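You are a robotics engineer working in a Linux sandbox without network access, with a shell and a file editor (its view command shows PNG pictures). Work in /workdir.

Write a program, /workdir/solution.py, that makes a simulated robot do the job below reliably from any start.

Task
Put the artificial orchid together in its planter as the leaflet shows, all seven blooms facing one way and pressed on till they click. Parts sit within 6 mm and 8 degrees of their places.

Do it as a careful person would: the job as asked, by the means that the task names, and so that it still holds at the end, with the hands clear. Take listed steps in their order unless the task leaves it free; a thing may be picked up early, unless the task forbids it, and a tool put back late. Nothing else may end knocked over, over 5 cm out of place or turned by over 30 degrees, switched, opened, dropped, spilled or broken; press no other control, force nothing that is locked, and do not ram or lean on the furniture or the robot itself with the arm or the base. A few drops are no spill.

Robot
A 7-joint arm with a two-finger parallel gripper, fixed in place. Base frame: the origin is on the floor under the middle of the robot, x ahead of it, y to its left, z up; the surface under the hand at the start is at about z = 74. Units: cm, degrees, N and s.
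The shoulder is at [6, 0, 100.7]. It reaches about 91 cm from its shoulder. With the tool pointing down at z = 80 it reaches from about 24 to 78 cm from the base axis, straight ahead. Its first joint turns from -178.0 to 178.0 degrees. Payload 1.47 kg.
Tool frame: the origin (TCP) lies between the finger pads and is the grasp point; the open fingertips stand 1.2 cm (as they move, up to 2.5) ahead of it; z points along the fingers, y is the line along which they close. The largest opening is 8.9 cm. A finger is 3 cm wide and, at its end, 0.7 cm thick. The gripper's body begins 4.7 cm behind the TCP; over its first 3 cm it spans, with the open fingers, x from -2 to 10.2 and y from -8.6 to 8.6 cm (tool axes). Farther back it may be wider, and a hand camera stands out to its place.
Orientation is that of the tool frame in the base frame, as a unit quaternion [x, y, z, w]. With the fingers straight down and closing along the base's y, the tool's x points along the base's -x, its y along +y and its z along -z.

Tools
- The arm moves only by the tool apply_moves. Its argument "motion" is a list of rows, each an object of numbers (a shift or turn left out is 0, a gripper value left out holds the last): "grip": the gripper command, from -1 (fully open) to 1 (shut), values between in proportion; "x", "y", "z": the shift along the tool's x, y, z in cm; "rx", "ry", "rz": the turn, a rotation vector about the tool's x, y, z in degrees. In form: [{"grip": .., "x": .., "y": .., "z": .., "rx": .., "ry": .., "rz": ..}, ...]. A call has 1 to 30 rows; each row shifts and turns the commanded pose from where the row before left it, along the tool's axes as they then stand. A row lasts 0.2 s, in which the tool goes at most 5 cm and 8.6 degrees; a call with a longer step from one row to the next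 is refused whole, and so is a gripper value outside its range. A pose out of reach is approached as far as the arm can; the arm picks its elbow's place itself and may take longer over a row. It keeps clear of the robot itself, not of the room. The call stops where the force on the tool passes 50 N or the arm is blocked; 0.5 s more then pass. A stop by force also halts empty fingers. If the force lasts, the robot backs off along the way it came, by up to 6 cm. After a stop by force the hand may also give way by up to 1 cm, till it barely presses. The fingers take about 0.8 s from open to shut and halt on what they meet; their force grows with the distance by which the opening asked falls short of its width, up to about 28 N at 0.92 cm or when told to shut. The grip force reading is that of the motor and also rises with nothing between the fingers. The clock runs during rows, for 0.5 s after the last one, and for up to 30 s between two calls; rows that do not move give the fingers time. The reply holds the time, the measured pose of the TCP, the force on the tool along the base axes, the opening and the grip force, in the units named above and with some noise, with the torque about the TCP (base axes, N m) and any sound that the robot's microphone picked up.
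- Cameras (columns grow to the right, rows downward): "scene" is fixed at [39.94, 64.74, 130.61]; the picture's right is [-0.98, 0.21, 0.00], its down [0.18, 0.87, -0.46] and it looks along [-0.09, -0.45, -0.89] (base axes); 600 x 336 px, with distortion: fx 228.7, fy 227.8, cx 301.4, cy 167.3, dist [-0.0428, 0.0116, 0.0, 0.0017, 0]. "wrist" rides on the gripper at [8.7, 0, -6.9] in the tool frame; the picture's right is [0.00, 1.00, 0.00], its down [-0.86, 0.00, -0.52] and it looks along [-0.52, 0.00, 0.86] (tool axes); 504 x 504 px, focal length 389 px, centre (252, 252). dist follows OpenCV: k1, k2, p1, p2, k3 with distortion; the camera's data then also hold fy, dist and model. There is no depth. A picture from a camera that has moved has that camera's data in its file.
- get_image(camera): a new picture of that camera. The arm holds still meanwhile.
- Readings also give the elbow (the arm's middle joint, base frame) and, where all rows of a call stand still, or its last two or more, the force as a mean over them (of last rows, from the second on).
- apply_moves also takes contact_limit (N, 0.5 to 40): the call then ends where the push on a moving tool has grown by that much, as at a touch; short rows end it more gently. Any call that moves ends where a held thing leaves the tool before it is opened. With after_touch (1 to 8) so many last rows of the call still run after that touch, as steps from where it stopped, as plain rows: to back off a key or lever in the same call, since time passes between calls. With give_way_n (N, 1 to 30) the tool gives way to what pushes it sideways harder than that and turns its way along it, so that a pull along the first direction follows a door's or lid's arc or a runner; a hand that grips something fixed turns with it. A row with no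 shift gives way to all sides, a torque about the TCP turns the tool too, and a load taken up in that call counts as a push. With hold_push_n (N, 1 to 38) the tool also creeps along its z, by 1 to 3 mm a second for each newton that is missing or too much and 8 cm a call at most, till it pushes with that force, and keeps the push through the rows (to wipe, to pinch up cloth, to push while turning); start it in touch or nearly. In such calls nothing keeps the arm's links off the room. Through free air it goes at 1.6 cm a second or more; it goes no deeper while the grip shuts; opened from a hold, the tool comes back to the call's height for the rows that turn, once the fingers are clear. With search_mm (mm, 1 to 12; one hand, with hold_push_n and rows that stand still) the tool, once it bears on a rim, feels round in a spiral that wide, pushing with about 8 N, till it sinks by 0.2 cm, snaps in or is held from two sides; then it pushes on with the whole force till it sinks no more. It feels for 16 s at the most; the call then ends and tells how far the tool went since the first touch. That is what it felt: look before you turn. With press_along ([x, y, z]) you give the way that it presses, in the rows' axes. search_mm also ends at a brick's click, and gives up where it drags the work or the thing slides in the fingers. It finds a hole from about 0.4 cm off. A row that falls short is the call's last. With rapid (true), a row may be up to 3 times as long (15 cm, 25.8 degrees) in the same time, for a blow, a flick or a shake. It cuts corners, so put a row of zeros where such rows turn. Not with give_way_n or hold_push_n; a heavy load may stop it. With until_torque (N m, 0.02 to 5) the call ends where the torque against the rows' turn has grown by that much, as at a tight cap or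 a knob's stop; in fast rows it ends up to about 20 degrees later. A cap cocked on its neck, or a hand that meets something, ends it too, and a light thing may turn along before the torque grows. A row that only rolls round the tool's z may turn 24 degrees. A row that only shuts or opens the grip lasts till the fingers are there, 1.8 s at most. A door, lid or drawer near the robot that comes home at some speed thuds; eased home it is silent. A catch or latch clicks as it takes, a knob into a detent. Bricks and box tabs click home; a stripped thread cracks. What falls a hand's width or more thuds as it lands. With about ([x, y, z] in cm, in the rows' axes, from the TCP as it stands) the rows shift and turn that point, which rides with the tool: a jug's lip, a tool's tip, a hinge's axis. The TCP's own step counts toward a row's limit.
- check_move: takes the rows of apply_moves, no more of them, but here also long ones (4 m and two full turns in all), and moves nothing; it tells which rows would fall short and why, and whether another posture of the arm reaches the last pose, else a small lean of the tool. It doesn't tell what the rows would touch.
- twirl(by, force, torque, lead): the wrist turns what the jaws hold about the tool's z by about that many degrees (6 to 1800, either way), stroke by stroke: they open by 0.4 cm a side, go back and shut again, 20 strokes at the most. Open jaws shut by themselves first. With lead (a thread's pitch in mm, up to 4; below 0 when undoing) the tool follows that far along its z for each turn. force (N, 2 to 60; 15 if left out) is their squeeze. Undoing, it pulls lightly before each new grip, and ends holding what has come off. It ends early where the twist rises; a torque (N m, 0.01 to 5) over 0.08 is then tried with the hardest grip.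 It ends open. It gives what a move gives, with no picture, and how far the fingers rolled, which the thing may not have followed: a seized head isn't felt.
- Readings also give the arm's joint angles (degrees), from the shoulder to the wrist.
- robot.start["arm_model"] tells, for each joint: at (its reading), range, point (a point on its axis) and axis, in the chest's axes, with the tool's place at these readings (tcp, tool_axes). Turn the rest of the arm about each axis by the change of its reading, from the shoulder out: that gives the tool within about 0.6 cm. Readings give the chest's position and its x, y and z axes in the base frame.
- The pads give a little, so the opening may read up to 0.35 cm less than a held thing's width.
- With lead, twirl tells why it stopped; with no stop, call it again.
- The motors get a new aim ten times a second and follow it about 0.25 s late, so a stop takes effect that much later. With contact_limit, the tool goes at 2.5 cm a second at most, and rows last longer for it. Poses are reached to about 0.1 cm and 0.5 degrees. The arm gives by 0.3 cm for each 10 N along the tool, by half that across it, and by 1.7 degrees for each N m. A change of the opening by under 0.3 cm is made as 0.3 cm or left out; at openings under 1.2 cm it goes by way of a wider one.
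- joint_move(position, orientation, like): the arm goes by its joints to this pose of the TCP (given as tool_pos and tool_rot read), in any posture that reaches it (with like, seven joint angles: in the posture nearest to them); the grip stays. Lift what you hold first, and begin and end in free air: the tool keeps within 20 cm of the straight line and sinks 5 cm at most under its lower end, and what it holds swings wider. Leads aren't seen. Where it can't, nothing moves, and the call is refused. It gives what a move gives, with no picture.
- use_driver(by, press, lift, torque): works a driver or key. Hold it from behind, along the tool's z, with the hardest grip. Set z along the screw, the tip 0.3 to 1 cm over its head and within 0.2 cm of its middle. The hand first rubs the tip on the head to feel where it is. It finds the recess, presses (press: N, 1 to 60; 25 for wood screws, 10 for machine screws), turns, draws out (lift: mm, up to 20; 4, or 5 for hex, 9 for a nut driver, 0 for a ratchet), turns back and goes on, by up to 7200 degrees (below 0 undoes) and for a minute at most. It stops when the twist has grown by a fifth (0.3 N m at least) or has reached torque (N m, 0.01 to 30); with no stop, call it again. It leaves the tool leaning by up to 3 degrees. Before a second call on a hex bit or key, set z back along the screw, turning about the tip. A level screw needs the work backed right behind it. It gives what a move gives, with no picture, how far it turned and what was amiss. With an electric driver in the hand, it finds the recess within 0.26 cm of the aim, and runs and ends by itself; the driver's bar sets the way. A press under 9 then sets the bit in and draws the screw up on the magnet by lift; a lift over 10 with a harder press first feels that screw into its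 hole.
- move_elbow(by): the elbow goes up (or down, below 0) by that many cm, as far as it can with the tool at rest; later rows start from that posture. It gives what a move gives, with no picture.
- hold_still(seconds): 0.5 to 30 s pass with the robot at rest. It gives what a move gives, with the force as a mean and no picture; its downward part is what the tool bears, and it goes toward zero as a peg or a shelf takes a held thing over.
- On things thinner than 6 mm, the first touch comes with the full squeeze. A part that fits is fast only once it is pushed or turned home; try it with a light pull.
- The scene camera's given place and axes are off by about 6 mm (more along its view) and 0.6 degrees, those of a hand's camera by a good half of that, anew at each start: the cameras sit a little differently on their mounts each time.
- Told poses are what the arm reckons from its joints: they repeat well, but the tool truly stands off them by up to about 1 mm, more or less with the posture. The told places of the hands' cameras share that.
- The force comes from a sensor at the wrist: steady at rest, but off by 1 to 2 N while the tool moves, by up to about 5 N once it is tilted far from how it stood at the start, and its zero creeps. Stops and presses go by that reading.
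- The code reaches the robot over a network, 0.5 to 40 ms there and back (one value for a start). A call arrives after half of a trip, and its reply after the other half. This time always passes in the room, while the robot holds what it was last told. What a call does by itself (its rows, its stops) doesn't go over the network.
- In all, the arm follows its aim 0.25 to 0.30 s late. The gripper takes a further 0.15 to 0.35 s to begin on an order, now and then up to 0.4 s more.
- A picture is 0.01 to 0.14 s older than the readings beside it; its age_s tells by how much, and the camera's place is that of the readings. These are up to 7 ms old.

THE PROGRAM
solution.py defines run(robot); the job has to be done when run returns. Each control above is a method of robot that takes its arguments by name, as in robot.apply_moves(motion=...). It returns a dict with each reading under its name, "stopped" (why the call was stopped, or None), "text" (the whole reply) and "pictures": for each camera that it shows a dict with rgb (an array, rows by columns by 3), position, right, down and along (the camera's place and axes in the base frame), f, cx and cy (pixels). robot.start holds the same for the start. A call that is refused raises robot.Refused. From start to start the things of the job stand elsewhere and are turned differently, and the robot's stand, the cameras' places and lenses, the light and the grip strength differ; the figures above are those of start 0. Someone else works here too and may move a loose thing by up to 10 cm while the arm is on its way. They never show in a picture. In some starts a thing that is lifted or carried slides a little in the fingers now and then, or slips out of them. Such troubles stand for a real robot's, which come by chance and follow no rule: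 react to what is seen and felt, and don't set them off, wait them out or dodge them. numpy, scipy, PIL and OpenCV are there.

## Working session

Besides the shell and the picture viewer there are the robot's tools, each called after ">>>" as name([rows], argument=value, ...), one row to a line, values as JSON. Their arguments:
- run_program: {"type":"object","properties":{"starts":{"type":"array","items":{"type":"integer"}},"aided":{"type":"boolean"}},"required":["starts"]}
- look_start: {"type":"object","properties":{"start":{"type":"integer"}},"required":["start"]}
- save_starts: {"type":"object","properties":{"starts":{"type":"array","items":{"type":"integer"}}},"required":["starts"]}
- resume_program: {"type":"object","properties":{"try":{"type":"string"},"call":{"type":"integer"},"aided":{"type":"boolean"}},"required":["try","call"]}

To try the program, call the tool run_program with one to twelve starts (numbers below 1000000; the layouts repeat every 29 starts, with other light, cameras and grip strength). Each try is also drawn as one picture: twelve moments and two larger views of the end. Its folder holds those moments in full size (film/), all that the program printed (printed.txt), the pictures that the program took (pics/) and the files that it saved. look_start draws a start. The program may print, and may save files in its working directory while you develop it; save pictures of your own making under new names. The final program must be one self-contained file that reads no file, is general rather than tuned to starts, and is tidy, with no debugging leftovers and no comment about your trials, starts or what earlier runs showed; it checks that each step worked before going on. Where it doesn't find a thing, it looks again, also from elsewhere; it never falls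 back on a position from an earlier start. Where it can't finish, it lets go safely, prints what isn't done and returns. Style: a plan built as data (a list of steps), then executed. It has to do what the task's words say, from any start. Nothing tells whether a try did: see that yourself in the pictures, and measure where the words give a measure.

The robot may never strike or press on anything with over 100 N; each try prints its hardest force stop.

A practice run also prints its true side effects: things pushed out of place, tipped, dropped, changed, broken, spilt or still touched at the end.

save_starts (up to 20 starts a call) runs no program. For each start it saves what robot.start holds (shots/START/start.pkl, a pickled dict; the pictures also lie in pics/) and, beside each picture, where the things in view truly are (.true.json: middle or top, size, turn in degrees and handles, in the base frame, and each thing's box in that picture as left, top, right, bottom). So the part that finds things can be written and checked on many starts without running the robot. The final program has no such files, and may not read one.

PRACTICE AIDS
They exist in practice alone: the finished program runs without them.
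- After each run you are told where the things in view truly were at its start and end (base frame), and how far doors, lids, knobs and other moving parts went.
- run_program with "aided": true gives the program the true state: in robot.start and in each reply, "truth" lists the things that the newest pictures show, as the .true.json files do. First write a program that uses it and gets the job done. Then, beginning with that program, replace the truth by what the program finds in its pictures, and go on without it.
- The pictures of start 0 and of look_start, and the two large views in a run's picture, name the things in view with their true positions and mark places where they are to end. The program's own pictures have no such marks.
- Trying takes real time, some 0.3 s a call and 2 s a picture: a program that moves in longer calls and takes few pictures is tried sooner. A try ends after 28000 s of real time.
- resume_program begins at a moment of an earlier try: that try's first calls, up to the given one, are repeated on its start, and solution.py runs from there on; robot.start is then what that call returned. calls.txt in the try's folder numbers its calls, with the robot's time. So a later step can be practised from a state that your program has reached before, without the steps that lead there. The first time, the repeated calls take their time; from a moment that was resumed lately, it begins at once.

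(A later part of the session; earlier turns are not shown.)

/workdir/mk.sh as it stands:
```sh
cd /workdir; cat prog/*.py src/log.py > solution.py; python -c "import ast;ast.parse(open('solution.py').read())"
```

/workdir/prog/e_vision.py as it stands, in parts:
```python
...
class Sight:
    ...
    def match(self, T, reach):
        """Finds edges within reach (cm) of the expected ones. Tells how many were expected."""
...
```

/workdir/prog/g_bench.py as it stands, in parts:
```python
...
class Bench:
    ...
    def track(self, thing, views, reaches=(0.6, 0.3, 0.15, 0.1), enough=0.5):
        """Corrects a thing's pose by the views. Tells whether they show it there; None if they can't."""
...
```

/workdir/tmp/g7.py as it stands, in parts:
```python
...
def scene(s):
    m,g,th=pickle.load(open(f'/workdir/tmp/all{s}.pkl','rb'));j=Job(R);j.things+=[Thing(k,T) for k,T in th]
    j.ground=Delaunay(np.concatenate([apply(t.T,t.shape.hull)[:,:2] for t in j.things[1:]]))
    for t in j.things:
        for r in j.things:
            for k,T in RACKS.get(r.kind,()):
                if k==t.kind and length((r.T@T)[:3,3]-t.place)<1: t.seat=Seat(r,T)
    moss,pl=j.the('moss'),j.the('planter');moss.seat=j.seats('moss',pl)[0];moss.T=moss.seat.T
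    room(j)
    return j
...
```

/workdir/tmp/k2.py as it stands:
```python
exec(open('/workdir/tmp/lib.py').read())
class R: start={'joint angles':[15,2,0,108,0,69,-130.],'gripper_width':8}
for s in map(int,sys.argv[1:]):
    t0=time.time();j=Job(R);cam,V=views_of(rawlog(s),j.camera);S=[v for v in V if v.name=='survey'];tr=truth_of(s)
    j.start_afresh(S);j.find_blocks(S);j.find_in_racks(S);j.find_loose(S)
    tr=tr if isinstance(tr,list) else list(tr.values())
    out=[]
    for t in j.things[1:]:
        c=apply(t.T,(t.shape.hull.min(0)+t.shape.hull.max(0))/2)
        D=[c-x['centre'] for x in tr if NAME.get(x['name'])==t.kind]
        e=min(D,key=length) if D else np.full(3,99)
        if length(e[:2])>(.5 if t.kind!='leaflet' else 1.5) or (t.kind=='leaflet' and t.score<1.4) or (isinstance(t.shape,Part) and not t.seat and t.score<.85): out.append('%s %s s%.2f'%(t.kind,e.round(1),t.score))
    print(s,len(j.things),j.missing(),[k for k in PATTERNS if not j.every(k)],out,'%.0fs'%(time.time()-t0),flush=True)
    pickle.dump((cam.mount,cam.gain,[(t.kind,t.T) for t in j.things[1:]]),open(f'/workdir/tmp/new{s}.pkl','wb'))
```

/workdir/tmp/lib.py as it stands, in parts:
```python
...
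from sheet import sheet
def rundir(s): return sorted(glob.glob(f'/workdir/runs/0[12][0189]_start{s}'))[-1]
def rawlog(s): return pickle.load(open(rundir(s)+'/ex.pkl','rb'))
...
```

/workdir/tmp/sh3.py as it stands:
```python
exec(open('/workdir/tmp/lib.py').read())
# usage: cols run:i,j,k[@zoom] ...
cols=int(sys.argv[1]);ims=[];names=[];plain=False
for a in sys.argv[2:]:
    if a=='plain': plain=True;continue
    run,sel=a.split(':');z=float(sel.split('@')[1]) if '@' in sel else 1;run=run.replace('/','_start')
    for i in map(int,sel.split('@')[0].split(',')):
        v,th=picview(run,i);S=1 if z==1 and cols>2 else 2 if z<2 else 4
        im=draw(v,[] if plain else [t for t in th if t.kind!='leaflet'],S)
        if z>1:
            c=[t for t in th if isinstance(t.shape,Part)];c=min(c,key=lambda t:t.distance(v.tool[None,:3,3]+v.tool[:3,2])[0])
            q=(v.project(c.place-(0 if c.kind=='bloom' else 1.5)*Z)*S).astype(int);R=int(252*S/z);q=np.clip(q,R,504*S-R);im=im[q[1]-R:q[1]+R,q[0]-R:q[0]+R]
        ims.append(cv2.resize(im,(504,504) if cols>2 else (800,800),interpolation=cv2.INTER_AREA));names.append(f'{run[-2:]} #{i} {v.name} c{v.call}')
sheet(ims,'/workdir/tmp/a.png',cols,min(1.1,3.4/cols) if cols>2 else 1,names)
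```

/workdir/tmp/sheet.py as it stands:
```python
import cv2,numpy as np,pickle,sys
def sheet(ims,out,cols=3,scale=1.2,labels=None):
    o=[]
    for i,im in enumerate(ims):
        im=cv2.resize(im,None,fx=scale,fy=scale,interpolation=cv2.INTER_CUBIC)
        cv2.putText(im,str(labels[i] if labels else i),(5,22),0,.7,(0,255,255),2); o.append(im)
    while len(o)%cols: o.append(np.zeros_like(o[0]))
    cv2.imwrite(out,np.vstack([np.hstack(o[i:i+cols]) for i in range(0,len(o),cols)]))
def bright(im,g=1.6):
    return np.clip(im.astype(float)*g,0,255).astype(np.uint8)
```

```bash
cd /workdir && sed -i "s#0\[12\]\[0189\]_start{s}'))\[-1\]#0[12][0189]_start{s}/ex.pkl'))[-1][:-7]#" tmp/lib.py && sed -i 's/all{s}.pkl/new{s}.pkl/' tmp/g7.py && (OMP_NUM_THREADS=1 python tmp/k2.py $(seq 35 39) > tmp/o1.txt 2>&1 & OMP_NUM_THREADS=1 python tmp/k2.py $(seq 40 43) > tmp/o2.txt 2>&1; wait); cat tmp/o1.txt tmp/o2.txt | sed -E "s/'[a-z ]+ \[99 99 99\] s1\.[4-9][0-9]',? ?//g"; cat tmp/g12.py
```

```text
35 20 [] [] [] 33s
36 20 [] [] ['short leaf [0. 0. 0.] s0.84'] 35s
37 20 [] [] [] 37s
38 20 [] [] ['short leaf [0.1 0.  0.1] s0.84'] 30s
39 20 [] [] [] 31s
40 20 [] [] ['short leaf [ 0.  -0.   0.1] s0.80'] 29s
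41 20 [] [] ['long leaf [ 0.1 -0.1  0.2] s0.84', 'short leaf [0.1 0.  0. ] s0.78'] 35s
42 20 [] [] ['short leaf [ 0.   0.1 -0.1] s0.82'] 35s
43 20 [] [] [] 29s
import sys;__name__='x'
exec(open('/workdir/tmp/g7.py').read().replace("    room(j)\n","    j.msg=room(j)\n"))
for s in map(int,sys.argv[1:]):
    j=scene(s);moss=j.the('moss');out=[j.msg]
    for kind in ('long leaf','short leaf'):
        for t,T in zip(j.every(kind),SOCKETS[kind]): t.seat=Seat(moss,T);t.T=t.seat.T
    out.append(room(j))
    for kind,base,n in (('short spike','moss',1),('bloom','short spike',3),('tall spike','moss',1),('bloom','tall spike',4)):
        for _ in range(n):
            S=j.seats(kind,j.the(base))
            try: b=j.choose(kind,S);p=b.part;out.append('%s%.0f%s'%(b.family.name[0].replace('c',''),b.cost,'' if b.seat in S else '*'))
            except Trouble: out.append('NONE');p=[t for t in j.every(kind) if not t.base or t.base.kind in RACKS][0];b=None
            p.seat=b.seat if b and b.seat in S else S[0];p.T=p.seat.T
    print(s,*[o for o in out if o!='M0>0/0cm'],flush=True)
```

```bash
cd /workdir && (OMP_NUM_THREADS=1 timeout 560 python tmp/g12.py $(seq 29 43) > tmp/o1.txt 2>&1 & OMP_NUM_THREADS=1 timeout 560 python tmp/g12.py $(seq 44 57) > tmp/o2.txt 2>&1; wait); cat tmp/o1.txt tmp/o2.txt
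```

```text
29 M6>0/6cm s120 71 26 30 s187 56 128 51 57
30 M17>0/7cm s226 72 29 28 s213* 47 76 41 41
31 M1>1/0cm M1>1/0cm s115 69 34 39 s190 49 81 53 63
32 M12>0/3cm s181 67 56 51 s225 71 114 107 162
33 M6>1/10cm M1>1/0cm b74 65 55 30 b34 29 69 32 30
34 s163 42 38 26 b26 50 84 65 84
35 M3>3/0cm M3>3/0cm b47 210 200 203 b17 161 62 32 47
36 M2>2/0cm M2>2/0cm s138 91 53 30 b26 48 77 55 68
37 M22>0/6cm s227 51 29 29 b101 27 61 30 37
38 s130 50 32 34 s186 34 77 51 66
39 M36>1/7cm M1>1/0cm s179 60 29 30 b135 27 63 37 46
40 M2>0/2cm s226* 53 29 29 b31 27 61 30 30
41 s184 44 25 34 b18 38 91 67 212
42 b85 44 32 27 b16 26 75 28 31
43 M15>0/4cm s129 64 46 40 s187 50 84 61 77
44 M4>0/4cm b115 64 25 25 b12 24 55 26 34
45 b121 61 28 28 b16 27 59 29 27
46 M3>0/4cm b121 50 48 48 b26 30 74 33 30
47 M3>3/0cm M3>0/4cm s144 67 73 49 b119 48 68 46 63
48 M8>0/9cm s210 66 77 83 b140 88 90 104 87
49 M49>0/18cm s185 68 34 44 s235 49 83 71 116
50 s112 42 61 39 b81 48 69 50 58
51 M10>10/0cm M10>0/7cm s176 65 25 26 b47 29 63 46 66
52 M9>0/7cm s164 74 38 38 b42 55 69 40 146
53 M1>1/0cm M1>1/0cm b94 86 25 50 b12 40 56 27 23
54 b72 46 28 36 b16 27 69 30 27
55 M4>0/8cm b70 79 73 30 b17 29 65 32 29
56 M29>0/14cm s225 62 35 51 s212 48 87 74 104
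57 M5>0/4cm s129 67 36 27 b175 43 104 32 32
```

```bash
cd /workdir && sh mk.sh
```

```text
(no output)
```

>>> run_program(starts=[33,34,36,57,29,31], aided=true)

```text
start 33: the program ran to its end; ended at 1005 s after 739 calls; force stops 0; side effects: none; picture: runs/035_start33/film.png
truly, at the start (base frame, cm): stone planter middle [29.5, 45.7, 77.5], turned -33.0 degrees; moss block middle [30.1, 22.2, 76.0], turned -24.0 degrees; long leaf middle [5.8, 68.4, 75.3], turned -91.0 degrees; long leaf middle [15.4, 77.5, 78.7], turned 138.0 degrees; short leaf middle [32.2, 59.3, 75.2], turned 64.0 degrees; short leaf middle [10.8, 45.6, 75.2], turned 46.0 degrees; short flower spike middle [55.8, 31.7, 82.7], turned -49.0 degrees; tall flower spike middle [59.8, 35.6, 86.7], turned -49.0 degrees; orchid bloom middle [41.7, 34.4, 78.5], turned -44.0 degrees; orchid bloom middle [46.6, 29.7, 78.5], turned -44.0 degrees; orchid bloom middle [51.5, 25.0, 78.5], turned -44.0 degrees; orchid bloom middle [56.4, 20.3, 78.5], turned -44.0 degrees; orchid bloom middle [39.4, 27.2, 78.5], turned -44.0 degrees; orchid bloom middle [44.3, 22.4, 78.5], turned -44.0 degrees; orchid bloom middle [49.3, 17.7, 78.5], turned -44.0 degrees; bloom peg block middle [46.6, 24.8, 75.9], turned -44.0 degrees
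truly, at the end (base frame, cm): stone planter middle [23.0, 50.6, 77.5], turned -44.0 degrees; moss block middle [23.0, 50.6, 80.4], turned -44.0 degrees; long leaf middle [14.0, 59.3, 84.2], turned 136.0 degrees; long leaf middle [32.2, 41.8, 84.2], turned -44.0 degrees; short leaf middle [26.8, 54.5, 84.2], turned 46.0 degrees; short leaf middle [19.3, 46.7, 84.2], turned -134.0 degrees; short flower spike middle [31.0, 43.0, 88.2], turned 136.0 degrees; tall flower spike middle [17.0, 56.4, 92.2], turned 136.0 degrees; orchid bloom middle [35.4, 39.1, 95.3], turned 135.0 degrees; orchid bloom middle [12.1, 61.4, 102.6], turned 136.0 degrees; orchid bloom middle [19.6, 54.2, 105.0], turned 135.0 degrees; orchid bloom middle [15.8, 57.9, 105.0], turned 137.0 degrees; orchid bloom middle [27.9, 46.4, 97.3], turned 136.0 degrees; orchid bloom middle [31.7, 42.7, 97.2], turned 134.0 degrees; orchid bloom middle [23.6, 50.4, 103.0], turned 135.0 degrees; spike block middle [56.5, 35.0, 75.5], turned -50.0 degrees
Looking again: the arm cannot bring the short leaf to its place.
The orchid is put together.

start 34: the program ran to its end; ended at 1114 s after 795 calls; force stops 0; side effects: none; picture: runs/035_start34/film.png
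truly, at the start (base frame, cm): stone planter middle [59.4, 0.8, 77.5], turned 84.0 degrees; moss block middle [39.1, -5.7, 76.0], turned 45.0 degrees; long leaf middle [59.6, 23.6, 78.7], turned 90.0 degrees; long leaf middle [80.1, 18.0, 78.6], turned 2.0 degrees; short leaf middle [46.6, 22.8, 76.9], turned -55.0 degrees; short leaf middle [45.1, 6.6, 78.1], turned -112.0 degrees; short flower spike middle [59.7, -36.2, 82.7], turned -86.0 degrees; tall flower spike middle [65.2, -35.5, 86.7], turned -86.0 degrees; orchid bloom middle [51.2, -27.6, 78.5], turned -94.0 degrees; orchid bloom middle [50.7, -34.4, 78.5], turned -94.0 degrees; orchid bloom middle [50.2, -41.2, 78.5], turned -94.0 degrees; orchid bloom middle [49.7, -47.9, 78.5], turned -94.0 degrees; orchid bloom middle [44.2, -30.5, 78.5], turned -94.0 degrees; orchid bloom middle [43.7, -37.3, 78.5], turned -94.0 degrees; orchid bloom middle [43.2, -44.1, 78.5], turned -94.0 degrees; leaf block middle [48.5, 19.5, 75.5], turned -90.0 degrees
truly, at the end (base frame, cm): stone planter middle [59.4, 0.8, 77.5], turned 84.0 degrees; moss block middle [59.3, 0.8, 80.4], turned -96.0 degrees; long leaf middle [58.0, -11.8, 84.2], turned -96.0 degrees; long leaf middle [60.7, 13.3, 84.2], turned 84.0 degrees; short leaf middle [53.9, 1.4, 84.2], turned 174.0 degrees; short leaf middle [64.7, 0.2, 84.2], turned -6.0 degrees; short flower spike middle [60.4, 11.8, 88.2], turned -96.0 degrees; tall flower spike middle [58.2, -7.6, 92.2], turned -96.0 degrees; orchid bloom middle [60.1, 12.5, 97.2], turned -96.0 degrees; orchid bloom middle [58.8, 1.3, 103.0], turned -97.0 degrees; orchid bloom middle [58.2, -4.1, 105.0], turned -98.0 degrees; orchid bloom middle [57.7, -9.4, 105.0], turned -97.0 degrees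; orchid bloom middle [60.6, 17.6, 95.3], turned -96.0 degrees; orchid bloom middle [59.5, 7.2, 97.3], turned -96.0 degrees; orchid bloom middle [57.1, -14.5, 102.6], turned -96.0 degrees; leaf block middle [48.4, 19.5, 75.5], turned -90.0 degrees
The orchid is put together.

start 36: the program ran to its end; ended at 1094 s after 819 calls; force stops 0; side effects: none; picture: runs/035_start36/film.png
truly, at the start (base frame, cm): stone planter middle [42.7, 40.6, 77.5], turned -44.0 degrees; moss block middle [44.3, 9.3, 76.0], turned -53.0 degrees; long leaf middle [26.4, 75.3, 75.3], turned -147.0 degrees; long leaf middle [25.2, 55.6, 78.7], turned 118.0 degrees; short leaf middle [4.6, 41.3, 74.9], turned 148.0 degrees; short leaf middle [45.6, 69.9, 78.2], turned -11.0 degrees; short flower spike middle [66.0, 18.9, 82.7], turned -43.0 degrees; tall flower spike middle [69.6, 23.2, 86.7], turned -43.0 degrees; orchid bloom middle [52.9, 22.9, 78.5], turned -46.0 degrees; orchid bloom middle [57.6, 18.0, 78.5], turned -46.0 degrees; orchid bloom middle [62.3, 13.1, 78.5], turned -46.0 degrees; orchid bloom middle [67.0, 8.2, 78.5], turned -46.0 degrees; orchid bloom middle [50.4, 15.8, 78.5], turned -46.0 degrees; orchid bloom middle [55.1, 10.8, 78.5], turned -46.0 degrees; orchid bloom middle [59.8, 5.9, 78.5], turned -46.0 degrees; bloom peg block middle [57.4, 13.1, 75.9], turned -46.0 degrees
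truly, at the end (base frame, cm): stone planter middle [42.7, 40.5, 77.5], turned -44.0 degrees; moss block middle [42.7, 40.5, 80.4], turned -44.0 degrees; long leaf middle [51.7, 31.7, 84.2], turned -44.0 degrees; long leaf middle [33.7, 49.3, 84.2], turned 136.0 degrees; short leaf middle [38.9, 36.6, 84.2], turned -134.0 degrees; short leaf middle [46.5, 44.4, 84.2], turned 46.0 degrees; short flower spike middle [34.8, 48.2, 88.2], turned -44.0 degrees; tall flower spike middle [48.6, 34.4, 92.2], turned -44.0 degrees; orchid bloom middle [52.8, 22.9, 78.5], turned -46.0 degrees; orchid bloom middle [30.4, 52.1, 95.3], turned -44.0 degrees; orchid bloom middle [53.3, 29.2, 102.6], turned -43.0 degrees; orchid bloom middle [45.8, 36.5, 105.0], turned -44.0 degrees; orchid bloom middle [41.9, 40.4, 103.0], turned -46.0 degrees; orchid bloom middle [34.1, 48.5, 97.2], turned -45.0 degrees; orchid bloom middle [37.9, 44.7, 97.3], turned -44.0 degrees; leaf block middle [23.8, 50.2, 75.5], turned -62.0 degrees
Looking again: the long leaf does not sit in its place.
Looking again: the hand has no way to put a bloom in its place.
Looking again: the hand has no way to put a bloom in its place.
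Looking again: the hand has no way to put a bloom in its place.
Not done: the tall spike has 3 of 4 of the part "bloom".
The orchid has not passed its last check.

start 57: the program ran to its end; ended at 932 s after 706 calls; force stops 0; side effects: none; picture: runs/035_start57/film.png
truly, at the start (base frame, cm): stone planter middle [38.5, 47.9, 77.5], turned 111.0 degrees; moss block middle [34.8, 31.6, 76.0], turned 142.0 degrees; long leaf middle [36.0, 76.8, 75.3], turned 146.0 degrees; long leaf middle [21.8, 65.0, 78.7], turned 129.0 degrees; short leaf middle [17.3, 58.8, 78.8], turned 129.0 degrees; short leaf middle [17.0, 49.7, 75.2], turned 171.0 degrees; short flower spike middle [65.9, 28.5, 82.7], turned -46.0 degrees; tall flower spike middle [69.7, 32.6, 86.7], turned -46.0 degrees; orchid bloom middle [54.0, 25.1, 78.5], turned -61.0 degrees; orchid bloom middle [57.3, 19.2, 78.5], turned -61.0 degrees; orchid bloom middle [60.6, 13.2, 78.5], turned -61.0 degrees; orchid bloom middle [63.8, 7.2, 78.5], turned -61.0 degrees; orchid bloom middle [49.7, 18.9, 78.5], turned -61.0 degrees; orchid bloom middle [53.0, 12.9, 78.5], turned -61.0 degrees; orchid bloom middle [56.2, 6.9, 78.5], turned -61.0 degrees; spike block middle [66.6, 31.8, 75.5], turned -46.0 degrees
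truly, at the end (base frame, cm): stone planter middle [36.9, 44.7, 77.5], turned 111.0 degrees; moss block middle [36.8, 44.7, 80.4], turned 111.0 degrees; long leaf middle [32.4, 56.5, 84.2], turned 111.0 degrees; long leaf middle [41.3, 32.9, 84.2], turned -69.0 degrees; short leaf middle [31.7, 42.8, 84.2], turned -159.0 degrees; short leaf middle [41.9, 46.6, 84.2], turned 21.0 degrees; short flower spike middle [32.8, 55.0, 88.2], turned -69.0 degrees; tall flower spike middle [39.6, 36.7, 92.2], turned -69.0 degrees; orchid bloom middle [36.1, 44.9, 103.0], turned -70.0 degrees; orchid bloom middle [38.0, 39.8, 105.0], turned -70.0 degrees; orchid bloom middle [41.7, 30.0, 102.6], turned -70.0 degrees; orchid bloom middle [39.8, 34.8, 105.0], turned -70.0 degrees; orchid bloom middle [34.1, 50.5, 97.3], turned -69.0 degrees; orchid bloom middle [32.2, 55.5, 97.2], turned -70.0 degrees; orchid bloom middle [30.5, 60.3, 95.3], turned -69.0 degrees; leaf block middle [21.4, 59.9, 75.5], turned -52.0 degrees
Looking again: the arm cannot get to the short leaf.
The orchid is put together.

start 29: the program ran to its end; ended at 1066 s after 782 calls; force stops 0; side effects: none; picture: runs/035_start29/film.png
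truly, at the start (base frame, cm): stone planter middle [36.8, 47.9, 77.5], turned -55.0 degrees; moss block middle [27.6, 41.7, 76.0], turned -45.0 degrees; long leaf middle [19.9, 76.7, 75.3], turned -176.0 degrees; long leaf middle [37.0, 71.6, 75.3], turned -9.0 degrees; short leaf middle [16.7, 42.8, 75.2], turned -24.0 degrees; short leaf middle [1.7, 69.0, 75.2], turned -111.0 degrees; short flower spike middle [61.4, 37.7, 82.7], turned -45.0 degrees; tall flower spike middle [65.1, 41.9, 86.7], turned -45.0 degrees; orchid bloom middle [51.9, 37.8, 78.5], turned -47.0 degrees; orchid bloom middle [56.5, 32.8, 78.5], turned -47.0 degrees; orchid bloom middle [61.1, 27.8, 78.5], turned -47.0 degrees; orchid bloom middle [65.8, 22.8, 78.5], turned -47.0 degrees; orchid bloom middle [49.2, 30.7, 78.5], turned -47.0 degrees; orchid bloom middle [53.8, 25.7, 78.5], turned -47.0 degrees; orchid bloom middle [58.4, 20.7, 78.5], turned -47.0 degrees; bloom peg block middle [56.2, 27.9, 75.9], turned -47.0 degrees
truly, at the end (base frame, cm): stone planter middle [29.7, 47.5, 77.5], turned -55.0 degrees; moss block middle [29.7, 47.6, 80.4], turned 125.0 degrees; long leaf middle [37.1, 37.3, 84.2], turned -55.0 degrees; long leaf middle [22.4, 57.9, 84.2], turned 125.0 degrees; short leaf middle [25.3, 44.5, 84.2], turned -145.0 degrees; short leaf middle [34.1, 50.8, 84.2], turned 35.0 degrees; short flower spike middle [23.3, 56.6, 88.2], turned -55.0 degrees; tall flower spike middle [34.6, 40.7, 92.2], turned -55.0 degrees; orchid bloom middle [29.2, 47.8, 103.0], turned -54.0 degrees; orchid bloom middle [38.5, 34.9, 102.6], turned -55.0 degrees; orchid bloom middle [32.4, 43.4, 105.0], turned -55.0 degrees; orchid bloom middle [35.5, 39.1, 105.0], turned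 -55.0 degrees; orchid bloom middle [19.7, 61.2, 95.3], turned -54.0 degrees; orchid bloom middle [25.8, 52.7, 97.3], turned -54.0 degrees; orchid bloom middle [22.7, 57.0, 97.2], turned -55.0 degrees; leaf block middle [11.9, 66.1, 75.5], turned -67.0 degrees
The orchid is put together.

start 31: the program ran to its end; ended at 876 s after 663 calls; force stops 0; side effects: none; picture: runs/035_start31/film.png
truly, at the start (base frame, cm): stone planter middle [42.3, 46.6, 77.5], turned -48.0 degrees; moss block middle [27.9, 41.3, 76.0], turned -11.0 degrees; long leaf middle [54.8, 53.6, 75.3], turned -46.0 degrees; long leaf middle [26.7, 72.3, 78.7], turned 136.0 degrees; short leaf middle [4.0, 58.3, 75.2], turned 51.0 degrees; short leaf middle [5.3, 50.7, 75.2], turned 6.0 degrees; short flower spike middle [68.7, 26.5, 82.7], turned -61.0 degrees; tall flower spike middle [73.4, 29.4, 86.7], turned -61.0 degrees; orchid bloom middle [49.9, 27.1, 78.5], turned -44.0 degrees; orchid bloom middle [54.8, 22.4, 78.5], turned -44.0 degrees; orchid bloom middle [59.8, 17.8, 78.5], turned -44.0 degrees; orchid bloom middle [64.7, 13.1, 78.5], turned -44.0 degrees; orchid bloom middle [47.7, 19.9, 78.5], turned -44.0 degrees; orchid bloom middle [52.6, 15.2, 78.5], turned -44.0 degrees; orchid bloom middle [57.5, 10.5, 78.5], turned -44.0 degrees; bloom peg block middle [54.9, 17.6, 75.9], turned -44.0 degrees
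truly, at the end (base frame, cm): stone planter middle [42.3, 46.6, 77.5], turned -48.0 degrees; moss block middle [42.4, 46.6, 80.4], turned -48.0 degrees; long leaf middle [34.0, 56.1, 84.2], turned 132.0 degrees; long leaf middle [50.7, 37.2, 84.2], turned -48.0 degrees; short leaf middle [46.4, 50.2, 84.2], turned 42.0 degrees; short leaf middle [38.3, 43.0, 84.2], turned -138.0 degrees; short flower spike middle [34.9, 54.8, 88.2], turned -48.0 degrees; tall flower spike middle [24.8, 49.3, 74.6], turned 174.0 degrees; orchid bloom middle [30.8, 58.9, 95.3], turned -48.0 degrees; orchid bloom middle [54.9, 22.4, 78.5], turned -44.0 degrees; orchid bloom middle [59.8, 17.7, 78.5], turned -44.0 degrees; orchid bloom middle [64.7, 13.0, 78.5], turned -44.0 degrees; orchid bloom middle [37.7, 51.0, 97.3], turned -48.0 degrees; orchid bloom middle [34.2, 55.0, 97.2], turned -48.0 degrees; orchid bloom middle [57.6, 10.4, 78.5], turned -44.0 degrees; leaf block middle [27.1, 66.8, 75.5], turned -44.0 degrees
Looking again: the moss is not where it was.
Looking again: the moss is not where it was.
Looking again: the moss is not where it was.
Looking again: the moss is not where it was.
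Not done: the moss has 0 of 1 of the part "tall spike".
Not done: the tall spike has 0 of 4 of the part "bloom".
The orchid has not passed its last check.
```

```bash
cd /workdir; cat > tmp/sum.py <<'E'
import sys,glob,re
# compact per-placement summary; with a second argument only the unusual lines
brief=len(sys.argv)>2
for d in sorted(glob.glob('/workdir/runs/%s*'%sys.argv[1])):
    print('==',d.split('/')[-1]);cur=''
    def flush():
        global cur
        if cur and (not brief or re.search(r'[!<R]|\{(?!snap)|S\(0\.[4-9]|\d\d°|[5-9]°|c[3-9]\d\d|room',cur) or cur.count(' t')>1+cur.startswith(' ')+('tall' in cur[:12])): print(cur)
        cur=''
    for l in open(d+'/log.txt'):
        t=l[:6].strip();b=l[6:].strip()
        m=re.match(r'pick <(.*?)\[.*?\] ([\w-]+) lean (\S+) seat:(.*?)\[.* cost (\d+)',b)
        if m: flush();cur=f"{float(t):.0f} {m[1]} {m[2]} {m[3]}>{m[4]} c{m[5]}:"
        elif b.startswith('shut w'): cur+=' w'+b.split()[2]
        elif re.match(r'move [2-3]',b): cur+=' t'+re.findall(r'-?\d+\.\d*',b.split('left')[1].split(']')[0])[2]
        elif b.startswith('feel'): cur+=' f'+b.split()[1]+'('+re.findall(r'-?\d+\.\d+',b.split(']')[0]+' 0.0')[-2]+(')' if 'sank' in b else ' '+b.split("', '")[-1][:14]+')' if "', '" in b else ' none)') if 'feel 0s' not in b and re.findall(r'\[-?\d',b) else ' f?'
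        elif b.startswith('SEATED'): V=list(map(float,b[b.index('[')+1:-1].split()));cur+=' S(%.2f %.2f %.0f°)'%((V[0]**2+V[1]**2)**.5,V[2],sum(x*x for x in V[3:])**.5)
        elif b.startswith('TROUBLE'): cur+=' !%s@%.0f'%(b[8:],float(t));flush()
        elif b.startswith('!!') and 'it sank' in b: pass
        elif b.startswith('!!'): cur+=' {'+re.sub(r'.*call \d+ ','',b)[:60].split(' F [')[0].replace("None ['heard: ",'').replace("']",'')+'}'
        elif b.startswith('REFUSED'): cur+=' R'
        elif re.search(r'#\d+ track.* False',b): cur+=' <'+re.sub(r' ?track| False','',b.split('[')[0]).strip()+'>'
        elif b.startswith('END') or 'Error' in l: flush();print(l.strip()[:150])
E
python tmp/sum.py 035 b
```

```text
== 035_start29
226 long leaf faces36 14/69>leaf rack c368: w1.07 t-2.43 f8s(-2.36) S(0.15 0.01 1°)
1066.0  END cpu 134 14
== 035_start31
666 tall spike stem0 60/60>moss c192: w0.59 R R <#89 moss ((0.38, 21), (1.0, 6), 25)> !the moss is not where it was@699
 R R <#100 moss ((0.29, 17), (1.0, 1), 25)> !the moss is not where it was@750
 R R R R <#112 moss ((0.39, 18), (0.55, 11), 25)> !the moss is not where it was@806
 <#123 moss ((0.44, 18), (0.75, 4), 25)> !the moss is not where it was@854
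 R R t0.
876.0  END cpu 133 9
== 035_start33
359 short leaf faces0 7/72>leaf rack c319: w1.08 t-2.36 f22s(0.03 none) S(0.22 0.04 2°)
445 short leaf edges0 2/0>moss c52: w4.16 !the arm cannot bring the short leaf to its place@463
 t-2.61 f8s(-2.51) S(0.42 0.45 6°)
1004.7  END cpu 134 14
== 035_start34
194 long leaf collar0 40/75>room c573: w1.37 t-0.03
474 short leaf collar0 57/44>room c363: w1.37 t-0.05
1114.3  END cpu 141 14
== 035_start36
193 long leaf faces0 47/77>leaf rack c300: w1.08 t-0.04 S(0.03 0.01 1°) <#34 long leaf (0.22, 310)> !the long leaf does not sit in its place@255
451 short leaf collar0 38/63>room c435: w1.36 t-0.07
607 short spike stem0 59/60>moss c139: w0.59 R R R R t-2.38 f6s(-2.21) S(0.17 0.07 1°)
984 bloom cap0 2/2>tall spike c209: w1.43 t-0.33 {snap} S(0.12 0.02 0°) !the hand has no way to put a bloom in its place@1032
 !the hand has no way to put a bloom in its place@1061
 !the hand has no way to put a bloom in its place@1094
1093.8  END cpu 156 13
== 035_start57
191 long leaf faces36 17/75>moss c394: w0.99 t-2.38 f8s(-2.4) S(0.22 -0.10 0°)
356 short leaf edges0 2/0>moss c14: !the arm cannot get to the short leaf@359
932.3  END cpu 120 14
```

```bash
cd /workdir && awk '$1>=660 && $1<=700' runs/035_start31/log.txt | grep -vE " plan(_over_rack|_over_table)? |fit_parts" | cut -c1-170 | head -20; awk '$1>=215 && $1<=256' runs/035_start36/log.txt | grep -vE " plan(_over_rack|_over_table)? |fit_parts" | cut -c1-170 | head -24; python tmp/sh3.py 3 035/31:88,89,100 035/36:32,33,34
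```

```text
 660.0        move  left [ 0.06 -0.04 -0.07] F [-4.1  3.3 15.1] w 1.45 
 661.5    push_home seat:short spike[8.3,0.0,13.5]90 0.89 -> True 
 661.5    release seat:short spike[8.3,0.0,13.5]90
 661.5       SEATED bloom cap short spike [ 0.07 -0.14 -0.13 -0.27 -0.36  0.22]
 665.8      #84 track bloom True (0.97, 99) [-0.02 -0.02  0.01] [0.  0.7 0.1] err [-0.2 -0.2 -0.1]
 665.8   choose tall spike [1] -> <tall spike[70.8,34.4,77.0] stem0 lean 60/60 seat:moss[-3.0,0.0,0.0]180 cost 192> (3s)
 665.8   pick <tall spike[70.8,34.4,77.0] stem0 lean 60/60 seat:moss[-3.0,0.0,0.0]180 cost 192>
 679.3     #85 track spike rack True (1.0, 24) [-0.08  0.01 -0.  ] [ 0.   0.  -0.3] err [-0.  0.  0.]
 679.3     #85 track tall spike True (0.97, 176) [ 0.03 -0.02 -0.01] [ 0.2  0.  -0.5] err [-0.   0.   0.1]
 682.5      move 4 left [-0.01 -0.01 -0.08] F [-0.7 -0.6  1.1] w 1.77 
 682.5      shut w 0.59 F [-0.7, -0.8, 1.1]
 686.6     #86 track_hold tall spike True ((0.68, 74), (0.95, 66), 3) [0.45 0.16 0.06] [ 2.  -0.3 -3.2] err [-0.2 -0.1  0.2]
 686.6   choose tall spike [1] -> <tall spike[71.1,34.5,81.6] stem0 lean 60/58 seat:moss[-3.0,0.0,0.0]180 cost 80> 
 686.6   place seat:moss[-3.0,0.0,0.0]180
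 686.6     REFUSED joint_move it found no way there; nothing [  9.  -5.  49. 137.  40. -14. -29.]
 686.6     REFUSED joint_move it found no way there; nothing [  9.  -5.  49. 137.  40. -14. -29.]
 692.7     #87 track_hold tall spike True ((0.96, 68), (0.96, 69), 3) [ 0. -0. -0.] [0. 0. 0.] err [-0.1 -0.1  0.1]
 692.7     #87 track moss True (0.57, 7) [-0.16 -0.14 -0.  ] [ 0.  -0.  -0.2] err [-0.3 -0.1  0. ]
 695.2     #88 track_hold tall spike True ((0.99, 68), (0.97, 67), 3) [ 0. -0. -0.] [0. 0. 0.] err [-0.2 -0.1  0.2]
 695.2     #88 track moss True ((0.53, 17), (0.46, 37), 25) [-0.17  0.2   0.  ] [ 0.  0. -0.] err [-0.4  0.1  0. ]
 216.0      move 4 left [ 0.08 -0.04  0.04] F [ 1.3  0.9 -2.3] w 2.24 
 216.0      shut w 1.08 F [0.4, 1.7, 0.0]
 220.2     #29 track_hold long leaf True ((0.18, 198), (0.96, 220), 31) [ 0.52 -0.84  1.88] [15.1 -1.4 -4.3] err [ 0.1  0.2 -0.1]
 220.2   choose long leaf [1] -> <long leaf[32.9,76.2,81.3] faces0 lean 47/89 seat:leaf rack[3.7,-2.0,0.0]180 cost 267> 
 220.2   place seat:leaf rack[3.7,-2.0,0.0]180
 236.9     #30 track_hold long leaf True ((0.6, 219), (0.57, 220), 31) [0. 0. 0.] [ 0.  0. -0.] err [0.  0.3 0. ]
 236.9     #30 track leaf rack True (1.0, 19) [ 0.12  0.07 -0.02] [-0.  0.  0.] err [0.1 0.1 0. ]
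 240.3     #31 track_hold long leaf True ((0.6, 219), (0.67, 215), 31) [ 0.06 -0.13 -0.02] [1.6 0.  0.7] err [0.  0.2 0.1]
 240.3     #31 track leaf rack True (1.0, 25) [ 0.02  0.03 -0.01] [-0.   0.   0.1] err [ 0.2  0.1 -0. ]
 243.9     #32 track_hold long leaf True ((0.6, 218), (0.61, 230), 31) [-0.  0.  0.] [-0.  0.  0.] err [0.  0.2 0.1]
 243.9     #32 track leaf rack True (1.0, 59) [-0.04 -0.09  0.02] [ 0.1 -0.1 -0.2] err [0.1 0.  0. ]
 248.5      move 2 left [ 0.01 -0.02 -0.04] F [ 0.6  2.  -2.7] w 1.03 
 249.5      #33 track_hold long leaf True ((0.54, 181), (0.56, 197), 31) [-0.01  0.05  0.07] [-1.1  0.2 -0.5] err [-0.   0.2  0.1]
 249.5    push_home seat:leaf rack[3.7,-2.0,0.0]180 2.27 -> True 
 249.5    release seat:leaf rack[3.7,-2.0,0.0]180
 249.5       SEATED long leaf faces leaf rack [-0.01 -0.03  0.01 -1.08  0.07 -0.71]
 254.7      #34 track long leaf False (0.22, 310) [0. 0. 0.] [0. 0. 0.] err [0.1 0.2 0.3]
 254.7     TROUBLE the long leaf does not sit in its place
 254.7  survey
```

View /workdir/tmp/a.png

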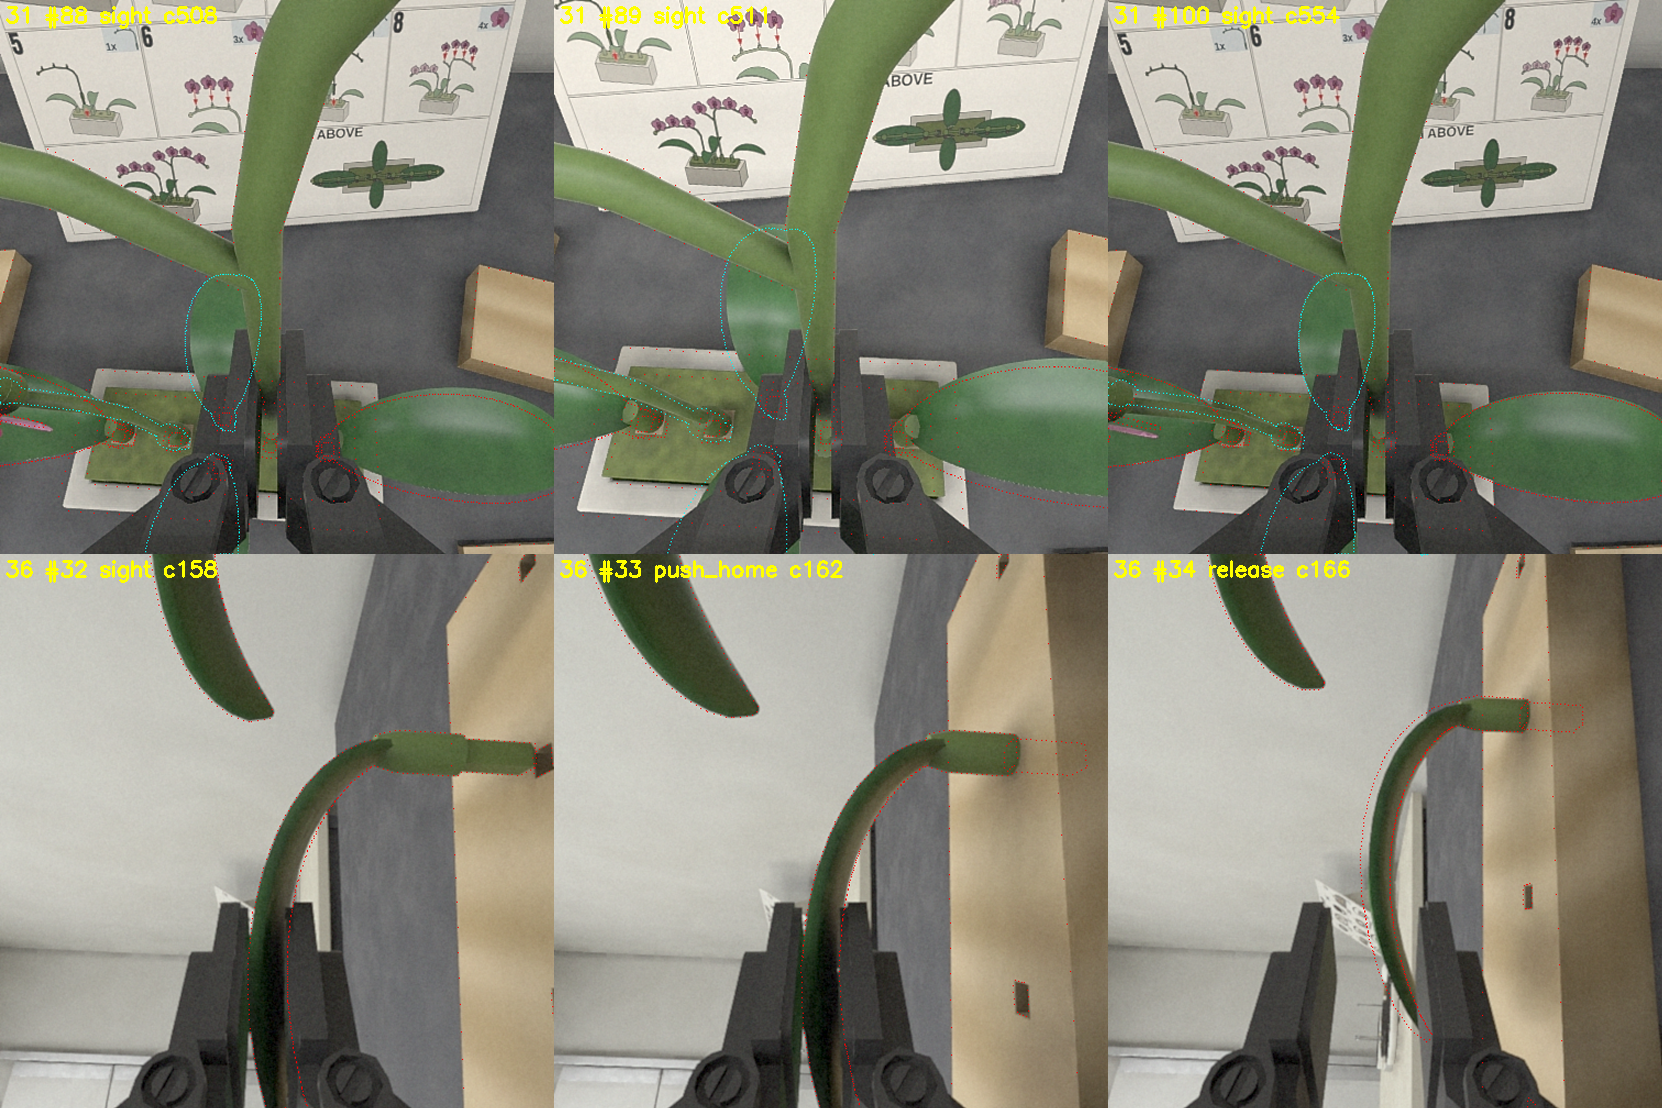

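```bash
cd /workdir && grep -E "choose bloom|make_room|better_place" runs/035_start36/log.txt | cut -c1-170 | awk 'NR<=24' ; awk '$1>=640 && $1<=660' runs/035_start36/log.txt | grep -E " plan" | cut -c1-150 | head; echo; awk '$1>=440 && $1<=560' runs/035_start33/log.txt | grep -vE " plan(_over_rack|_over_table)? |fit_parts|track (planter|bloom rack|spike rack)" | cut -c1-170 | head -40; echo;  awk '$1>=350 && $1<=360' runs/035_start57/log.txt | cut -c1-170 | tail -8
```

```text
 131.7  make_room
 131.7   better_place <moss[42.8,40.5,82.4] sides0 lean 0/0 seat:moss[0.0,0.0,0.0]0 cost 30> [2] -> None 
 295.4  make_room
 295.4   better_place <moss[42.8,40.6,82.4] sides0 lean 0/0 seat:moss[0.0,0.0,0.0]0 cost 36> [3] -> None 
 606.8  make_room
 606.8   better_place <moss[42.8,40.5,82.4] sides0 lean 0/0 seat:moss[0.0,0.0,0.0]0 cost 114> [6] -> None 
 663.1   choose bloom [1] -> <bloom[57.8,18.2,77.1] cap0 lean 2/1 seat:short spike[13.5,0.0,11.8]90 cost 170> 
 680.5   choose bloom [1] -> <bloom[57.9,18.3,80.1] cap0 lean 4/2 seat:short spike[13.5,0.0,11.8]90 cost 29> 
 722.5   choose bloom [1] -> <bloom[60.0,6.1,77.1] cap0 lean 2/2 seat:short spike[3.0,0.0,13.5]90 cost 177> 
 746.4   choose bloom [1] -> <bloom[60.0,6.2,80.0] cap0 lean 4/2 seat:short spike[3.0,0.0,13.5]90 cost 42> 
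 783.7   choose bloom [1] -> <bloom[55.3,11.0,77.1] cap0 lean 3/1 seat:short spike[8.3,0.0,13.5]90 cost 156> 
 807.5   choose bloom [1] -> <bloom[55.3,11.1,80.1] cap0 lean 4/2 seat:short spike[8.3,0.0,13.5]90 cost 17> 
 889.7   choose bloom [1] -> <bloom[50.6,16.0,77.1] cap0 lean 2/1 seat:tall spike[-4.0,0.0,19.0]-90 cost 178> 
 905.0   choose bloom [1] -> <bloom[50.6,16.0,80.1] cap0 lean 0/2 seat:tall spike[-4.0,0.0,19.0]-90 cost 47> 
 937.3   choose bloom [1] -> <bloom[62.6,13.3,77.1] cap0 lean 2/1 seat:tall spike[11.9,0.0,19.0]-90 cost 199> 
 954.6   choose bloom [1] -> <bloom[62.5,13.3,80.1] cap0 lean 4/1 seat:tall spike[11.9,0.0,19.0]-90 cost 34> 
 983.7   choose bloom [1] -> <bloom[67.2,8.4,77.1] cap0 lean 2/2 seat:tall spike[1.4,0.0,21.2]-90 cost 209> 
1001.2   choose bloom [1] -> <bloom[67.2,8.4,80.1] cap0 lean 1/3 seat:tall spike[1.4,0.0,21.2]-90 cost 30> 
1061.0  make_room
1061.0  make_room
1093.8  make_room
1093.8  make_room

 440.0      feel 22s ['[0.29, 0.01, 0.03]']
 441.1      #53 track_hold short leaf True ((0.74, 131), (0.91, 126), 3) [-0.1  -0.14 -0.02] [2.3 0.1 0.4] err [-0.  -0.   0.1]
 441.1    push_home seat:leaf rack[-11.1,-2.0,0.0]90 2.27 -> True 
 441.1    release seat:leaf rack[-11.1,-2.0,0.0]90
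 441.1       SEATED short leaf faces leaf rack [-0.22 -0.    0.04  2.07 -0.12 -1.07]
 445.4      #54 track short leaf True (0.81, 180) [ 0.03 -0.12  0.01] [0.9 1.5 0.8] err [-0.1 -0.1  0.1]
 445.4   choose short leaf [1] -> <short leaf[10.0,62.4,77.0] edges0 lean 2/0 seat:moss[0.0,-1.4,0.0]-90 cost 52> 
 445.4   pick <short leaf[10.0,62.4,77.0] edges0 lean 2/0 seat:moss[0.0,-1.4,0.0]-90 cost 52>
 454.6     #55 track leaf rack True (1.0, 29) [ 0.09 -0.14  0.  ] [0.  0.  0.3] err [-0.  0.  0.]
 454.6     #55 track short leaf True (1.0, 81) [0.   0.21 0.01] [-0.  -0.5 -0.6] err [ 0.  -0.   0.1]
 457.9      move 4 left [ 0.01 -0.02 -0.03] F [ 0.1  0.1 -0.1] w 5.84 
 457.9      shut w 4.16 F [0.0, 0.1, 0.0]
 462.6     #56 track_hold short leaf True ((0.99, 94), (1.0, 95), 3) [-0.  0.  0.] [ 0. -0. -0.] err [ 0.  -0.   0.2]
 462.6   choose short leaf [1] -> <short leaf[10.1,62.3,81.5] edges0 lean 1/0 seat:moss[0.0,-1.4,0.0]-90 cost 12> 
 462.6   place seat:moss[0.0,-1.4,0.0]-90
 462.6    go [1] [2] -> False 
 462.6    TROUBLE the arm cannot bring the short leaf to its place
 462.6  survey
 504.0    #65 track leaflet True (0.87, 143) [ 0.14 -0.04 -0.42] [-0.   0.  -0.1] 
 504.0    #65 track leaf rack True (1.0, 158) [-0.   -0.06 -0.02] [-0.  -0.  -0.2] err [-0. -0. -0.]
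 504.0    #65 track moss True (1.0, 147) [ 0.04 -0.01  0.02] [-0. -0.  0.] err [-0.  -0.1  0. ]
 504.0  make_room
 504.0   choose short leaf [1] -> <short leaf[20.1,73.7,109.2] edges0 lean 23/0 seat:moss[0.0,-1.4,0.0]-90 cost 6> 
 504.0   place seat:moss[0.0,-1.4,0.0]-90
 512.0     #66 track_hold short leaf True ((0.8, 153), (0.81, 160), 3) [0. 0. 0.] [ 0. -0. -0.] err [-0.  -0.1  0.1]
 512.0     #66 track moss True (1.0, 85) [-0.02  0.02 -0.01] [-0. -0.  0.] err [-0. -0.  0.]
 514.6     #67 track_hold short leaf True ((0.8, 153), (0.9, 162), 3) [-0.12 -0.04  0.17] [ 0.6  2.5 -0. ] err [-0.1 -0.1  0.1]
 514.6     #67 track moss True (1.0, 181) [ 0. -0.  0.] [ 0.  0. -0.] err [-0. -0.  0.]
 517.4     #68 track_hold short leaf True ((0.8, 165), (0.8, 158), 3) [-0. -0. -0.] [ 0.  0. -0.] err [-0.1 -0.   0.1]
 517.4     #68 track moss True (1.0, 264) [-0.01  0.   -0.01] [ 0. -0.  0.] err [-0. -0.  0.]
 519.5      move 2 left [ 0.04 -0.06 -2.61] F [0.1 0.2 0.1] w 4.16 STOP
 519.5      !! apply_moves call 338 stopped in row 3: it sank and bears again, or is held from two sides; the commanded pose is now the measured one [] F [0.7, 1.1, 0.7] 
 527.4      feel 8s ['[-0.03, 0.08, -2.51]', 'it sank and bears again, or is held from']
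 528.5      #69 track_hold short leaf True ((0.74, 155), (0.84, 159), 3) [-0.26 -0.26  0.37] [0.1 3.8 0.1] err [-0.2 -0.1  0.2]
 530.0       move 8 left [-0.11 -0.08 -0.46] F [1.5 1.1 6.2] w 4.16 
 531.0      #70 track_hold short leaf True ((0.74, 160), (0.8, 167), 17) [-0.14 -0.08  0.1 ] [0.5 1.6 0.2] err [-0.2 -0.2  0.2]
 531.0    push_home seat:moss[0.0,-1.4,0.0]-90 2.27 -> True 
 531.0    release seat:moss[0.0,-1.4,0.0]-90
 531.0       SEATED short leaf edges moss [-0.41  0.08  0.45  0.53  5.88  0.31]
 535.9      #71 track short leaf True (0.98, 169) [0.   0.05 0.02] [-0.2  0.9  0. ] err [0.  0.  0.1]

 351.7       SEATED short leaf faces leaf rack [-0.02  0.07  0.02  0.11  0.18  0.17]
 356.0      #50 track short leaf True (0.85, 192) [ 0.06 -0.07  0.03] [0.4 2.4 0.1] err [-0.1  0.  -0. ]
 356.0    plan short leaf[13.9,51.5,77.0] [1] -> <short leaf[13.9,51.5,77.0] edges0 lean 2/0 seat:moss[0.0,-1.4,0.0]-90 cost 14> 
 356.0   choose short leaf [1] -> <short leaf[13.9,51.5,77.0] edges0 lean 2/0 seat:moss[0.0,-1.4,0.0]-90 cost 14> 
 356.0   pick <short leaf[13.9,51.5,77.0] edges0 lean 2/0 seat:moss[0.0,-1.4,0.0]-90 cost 14>
 358.6    go [1] [2] -> False 
 358.6    TROUBLE the arm cannot get to the short leaf
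 358.6  survey
```

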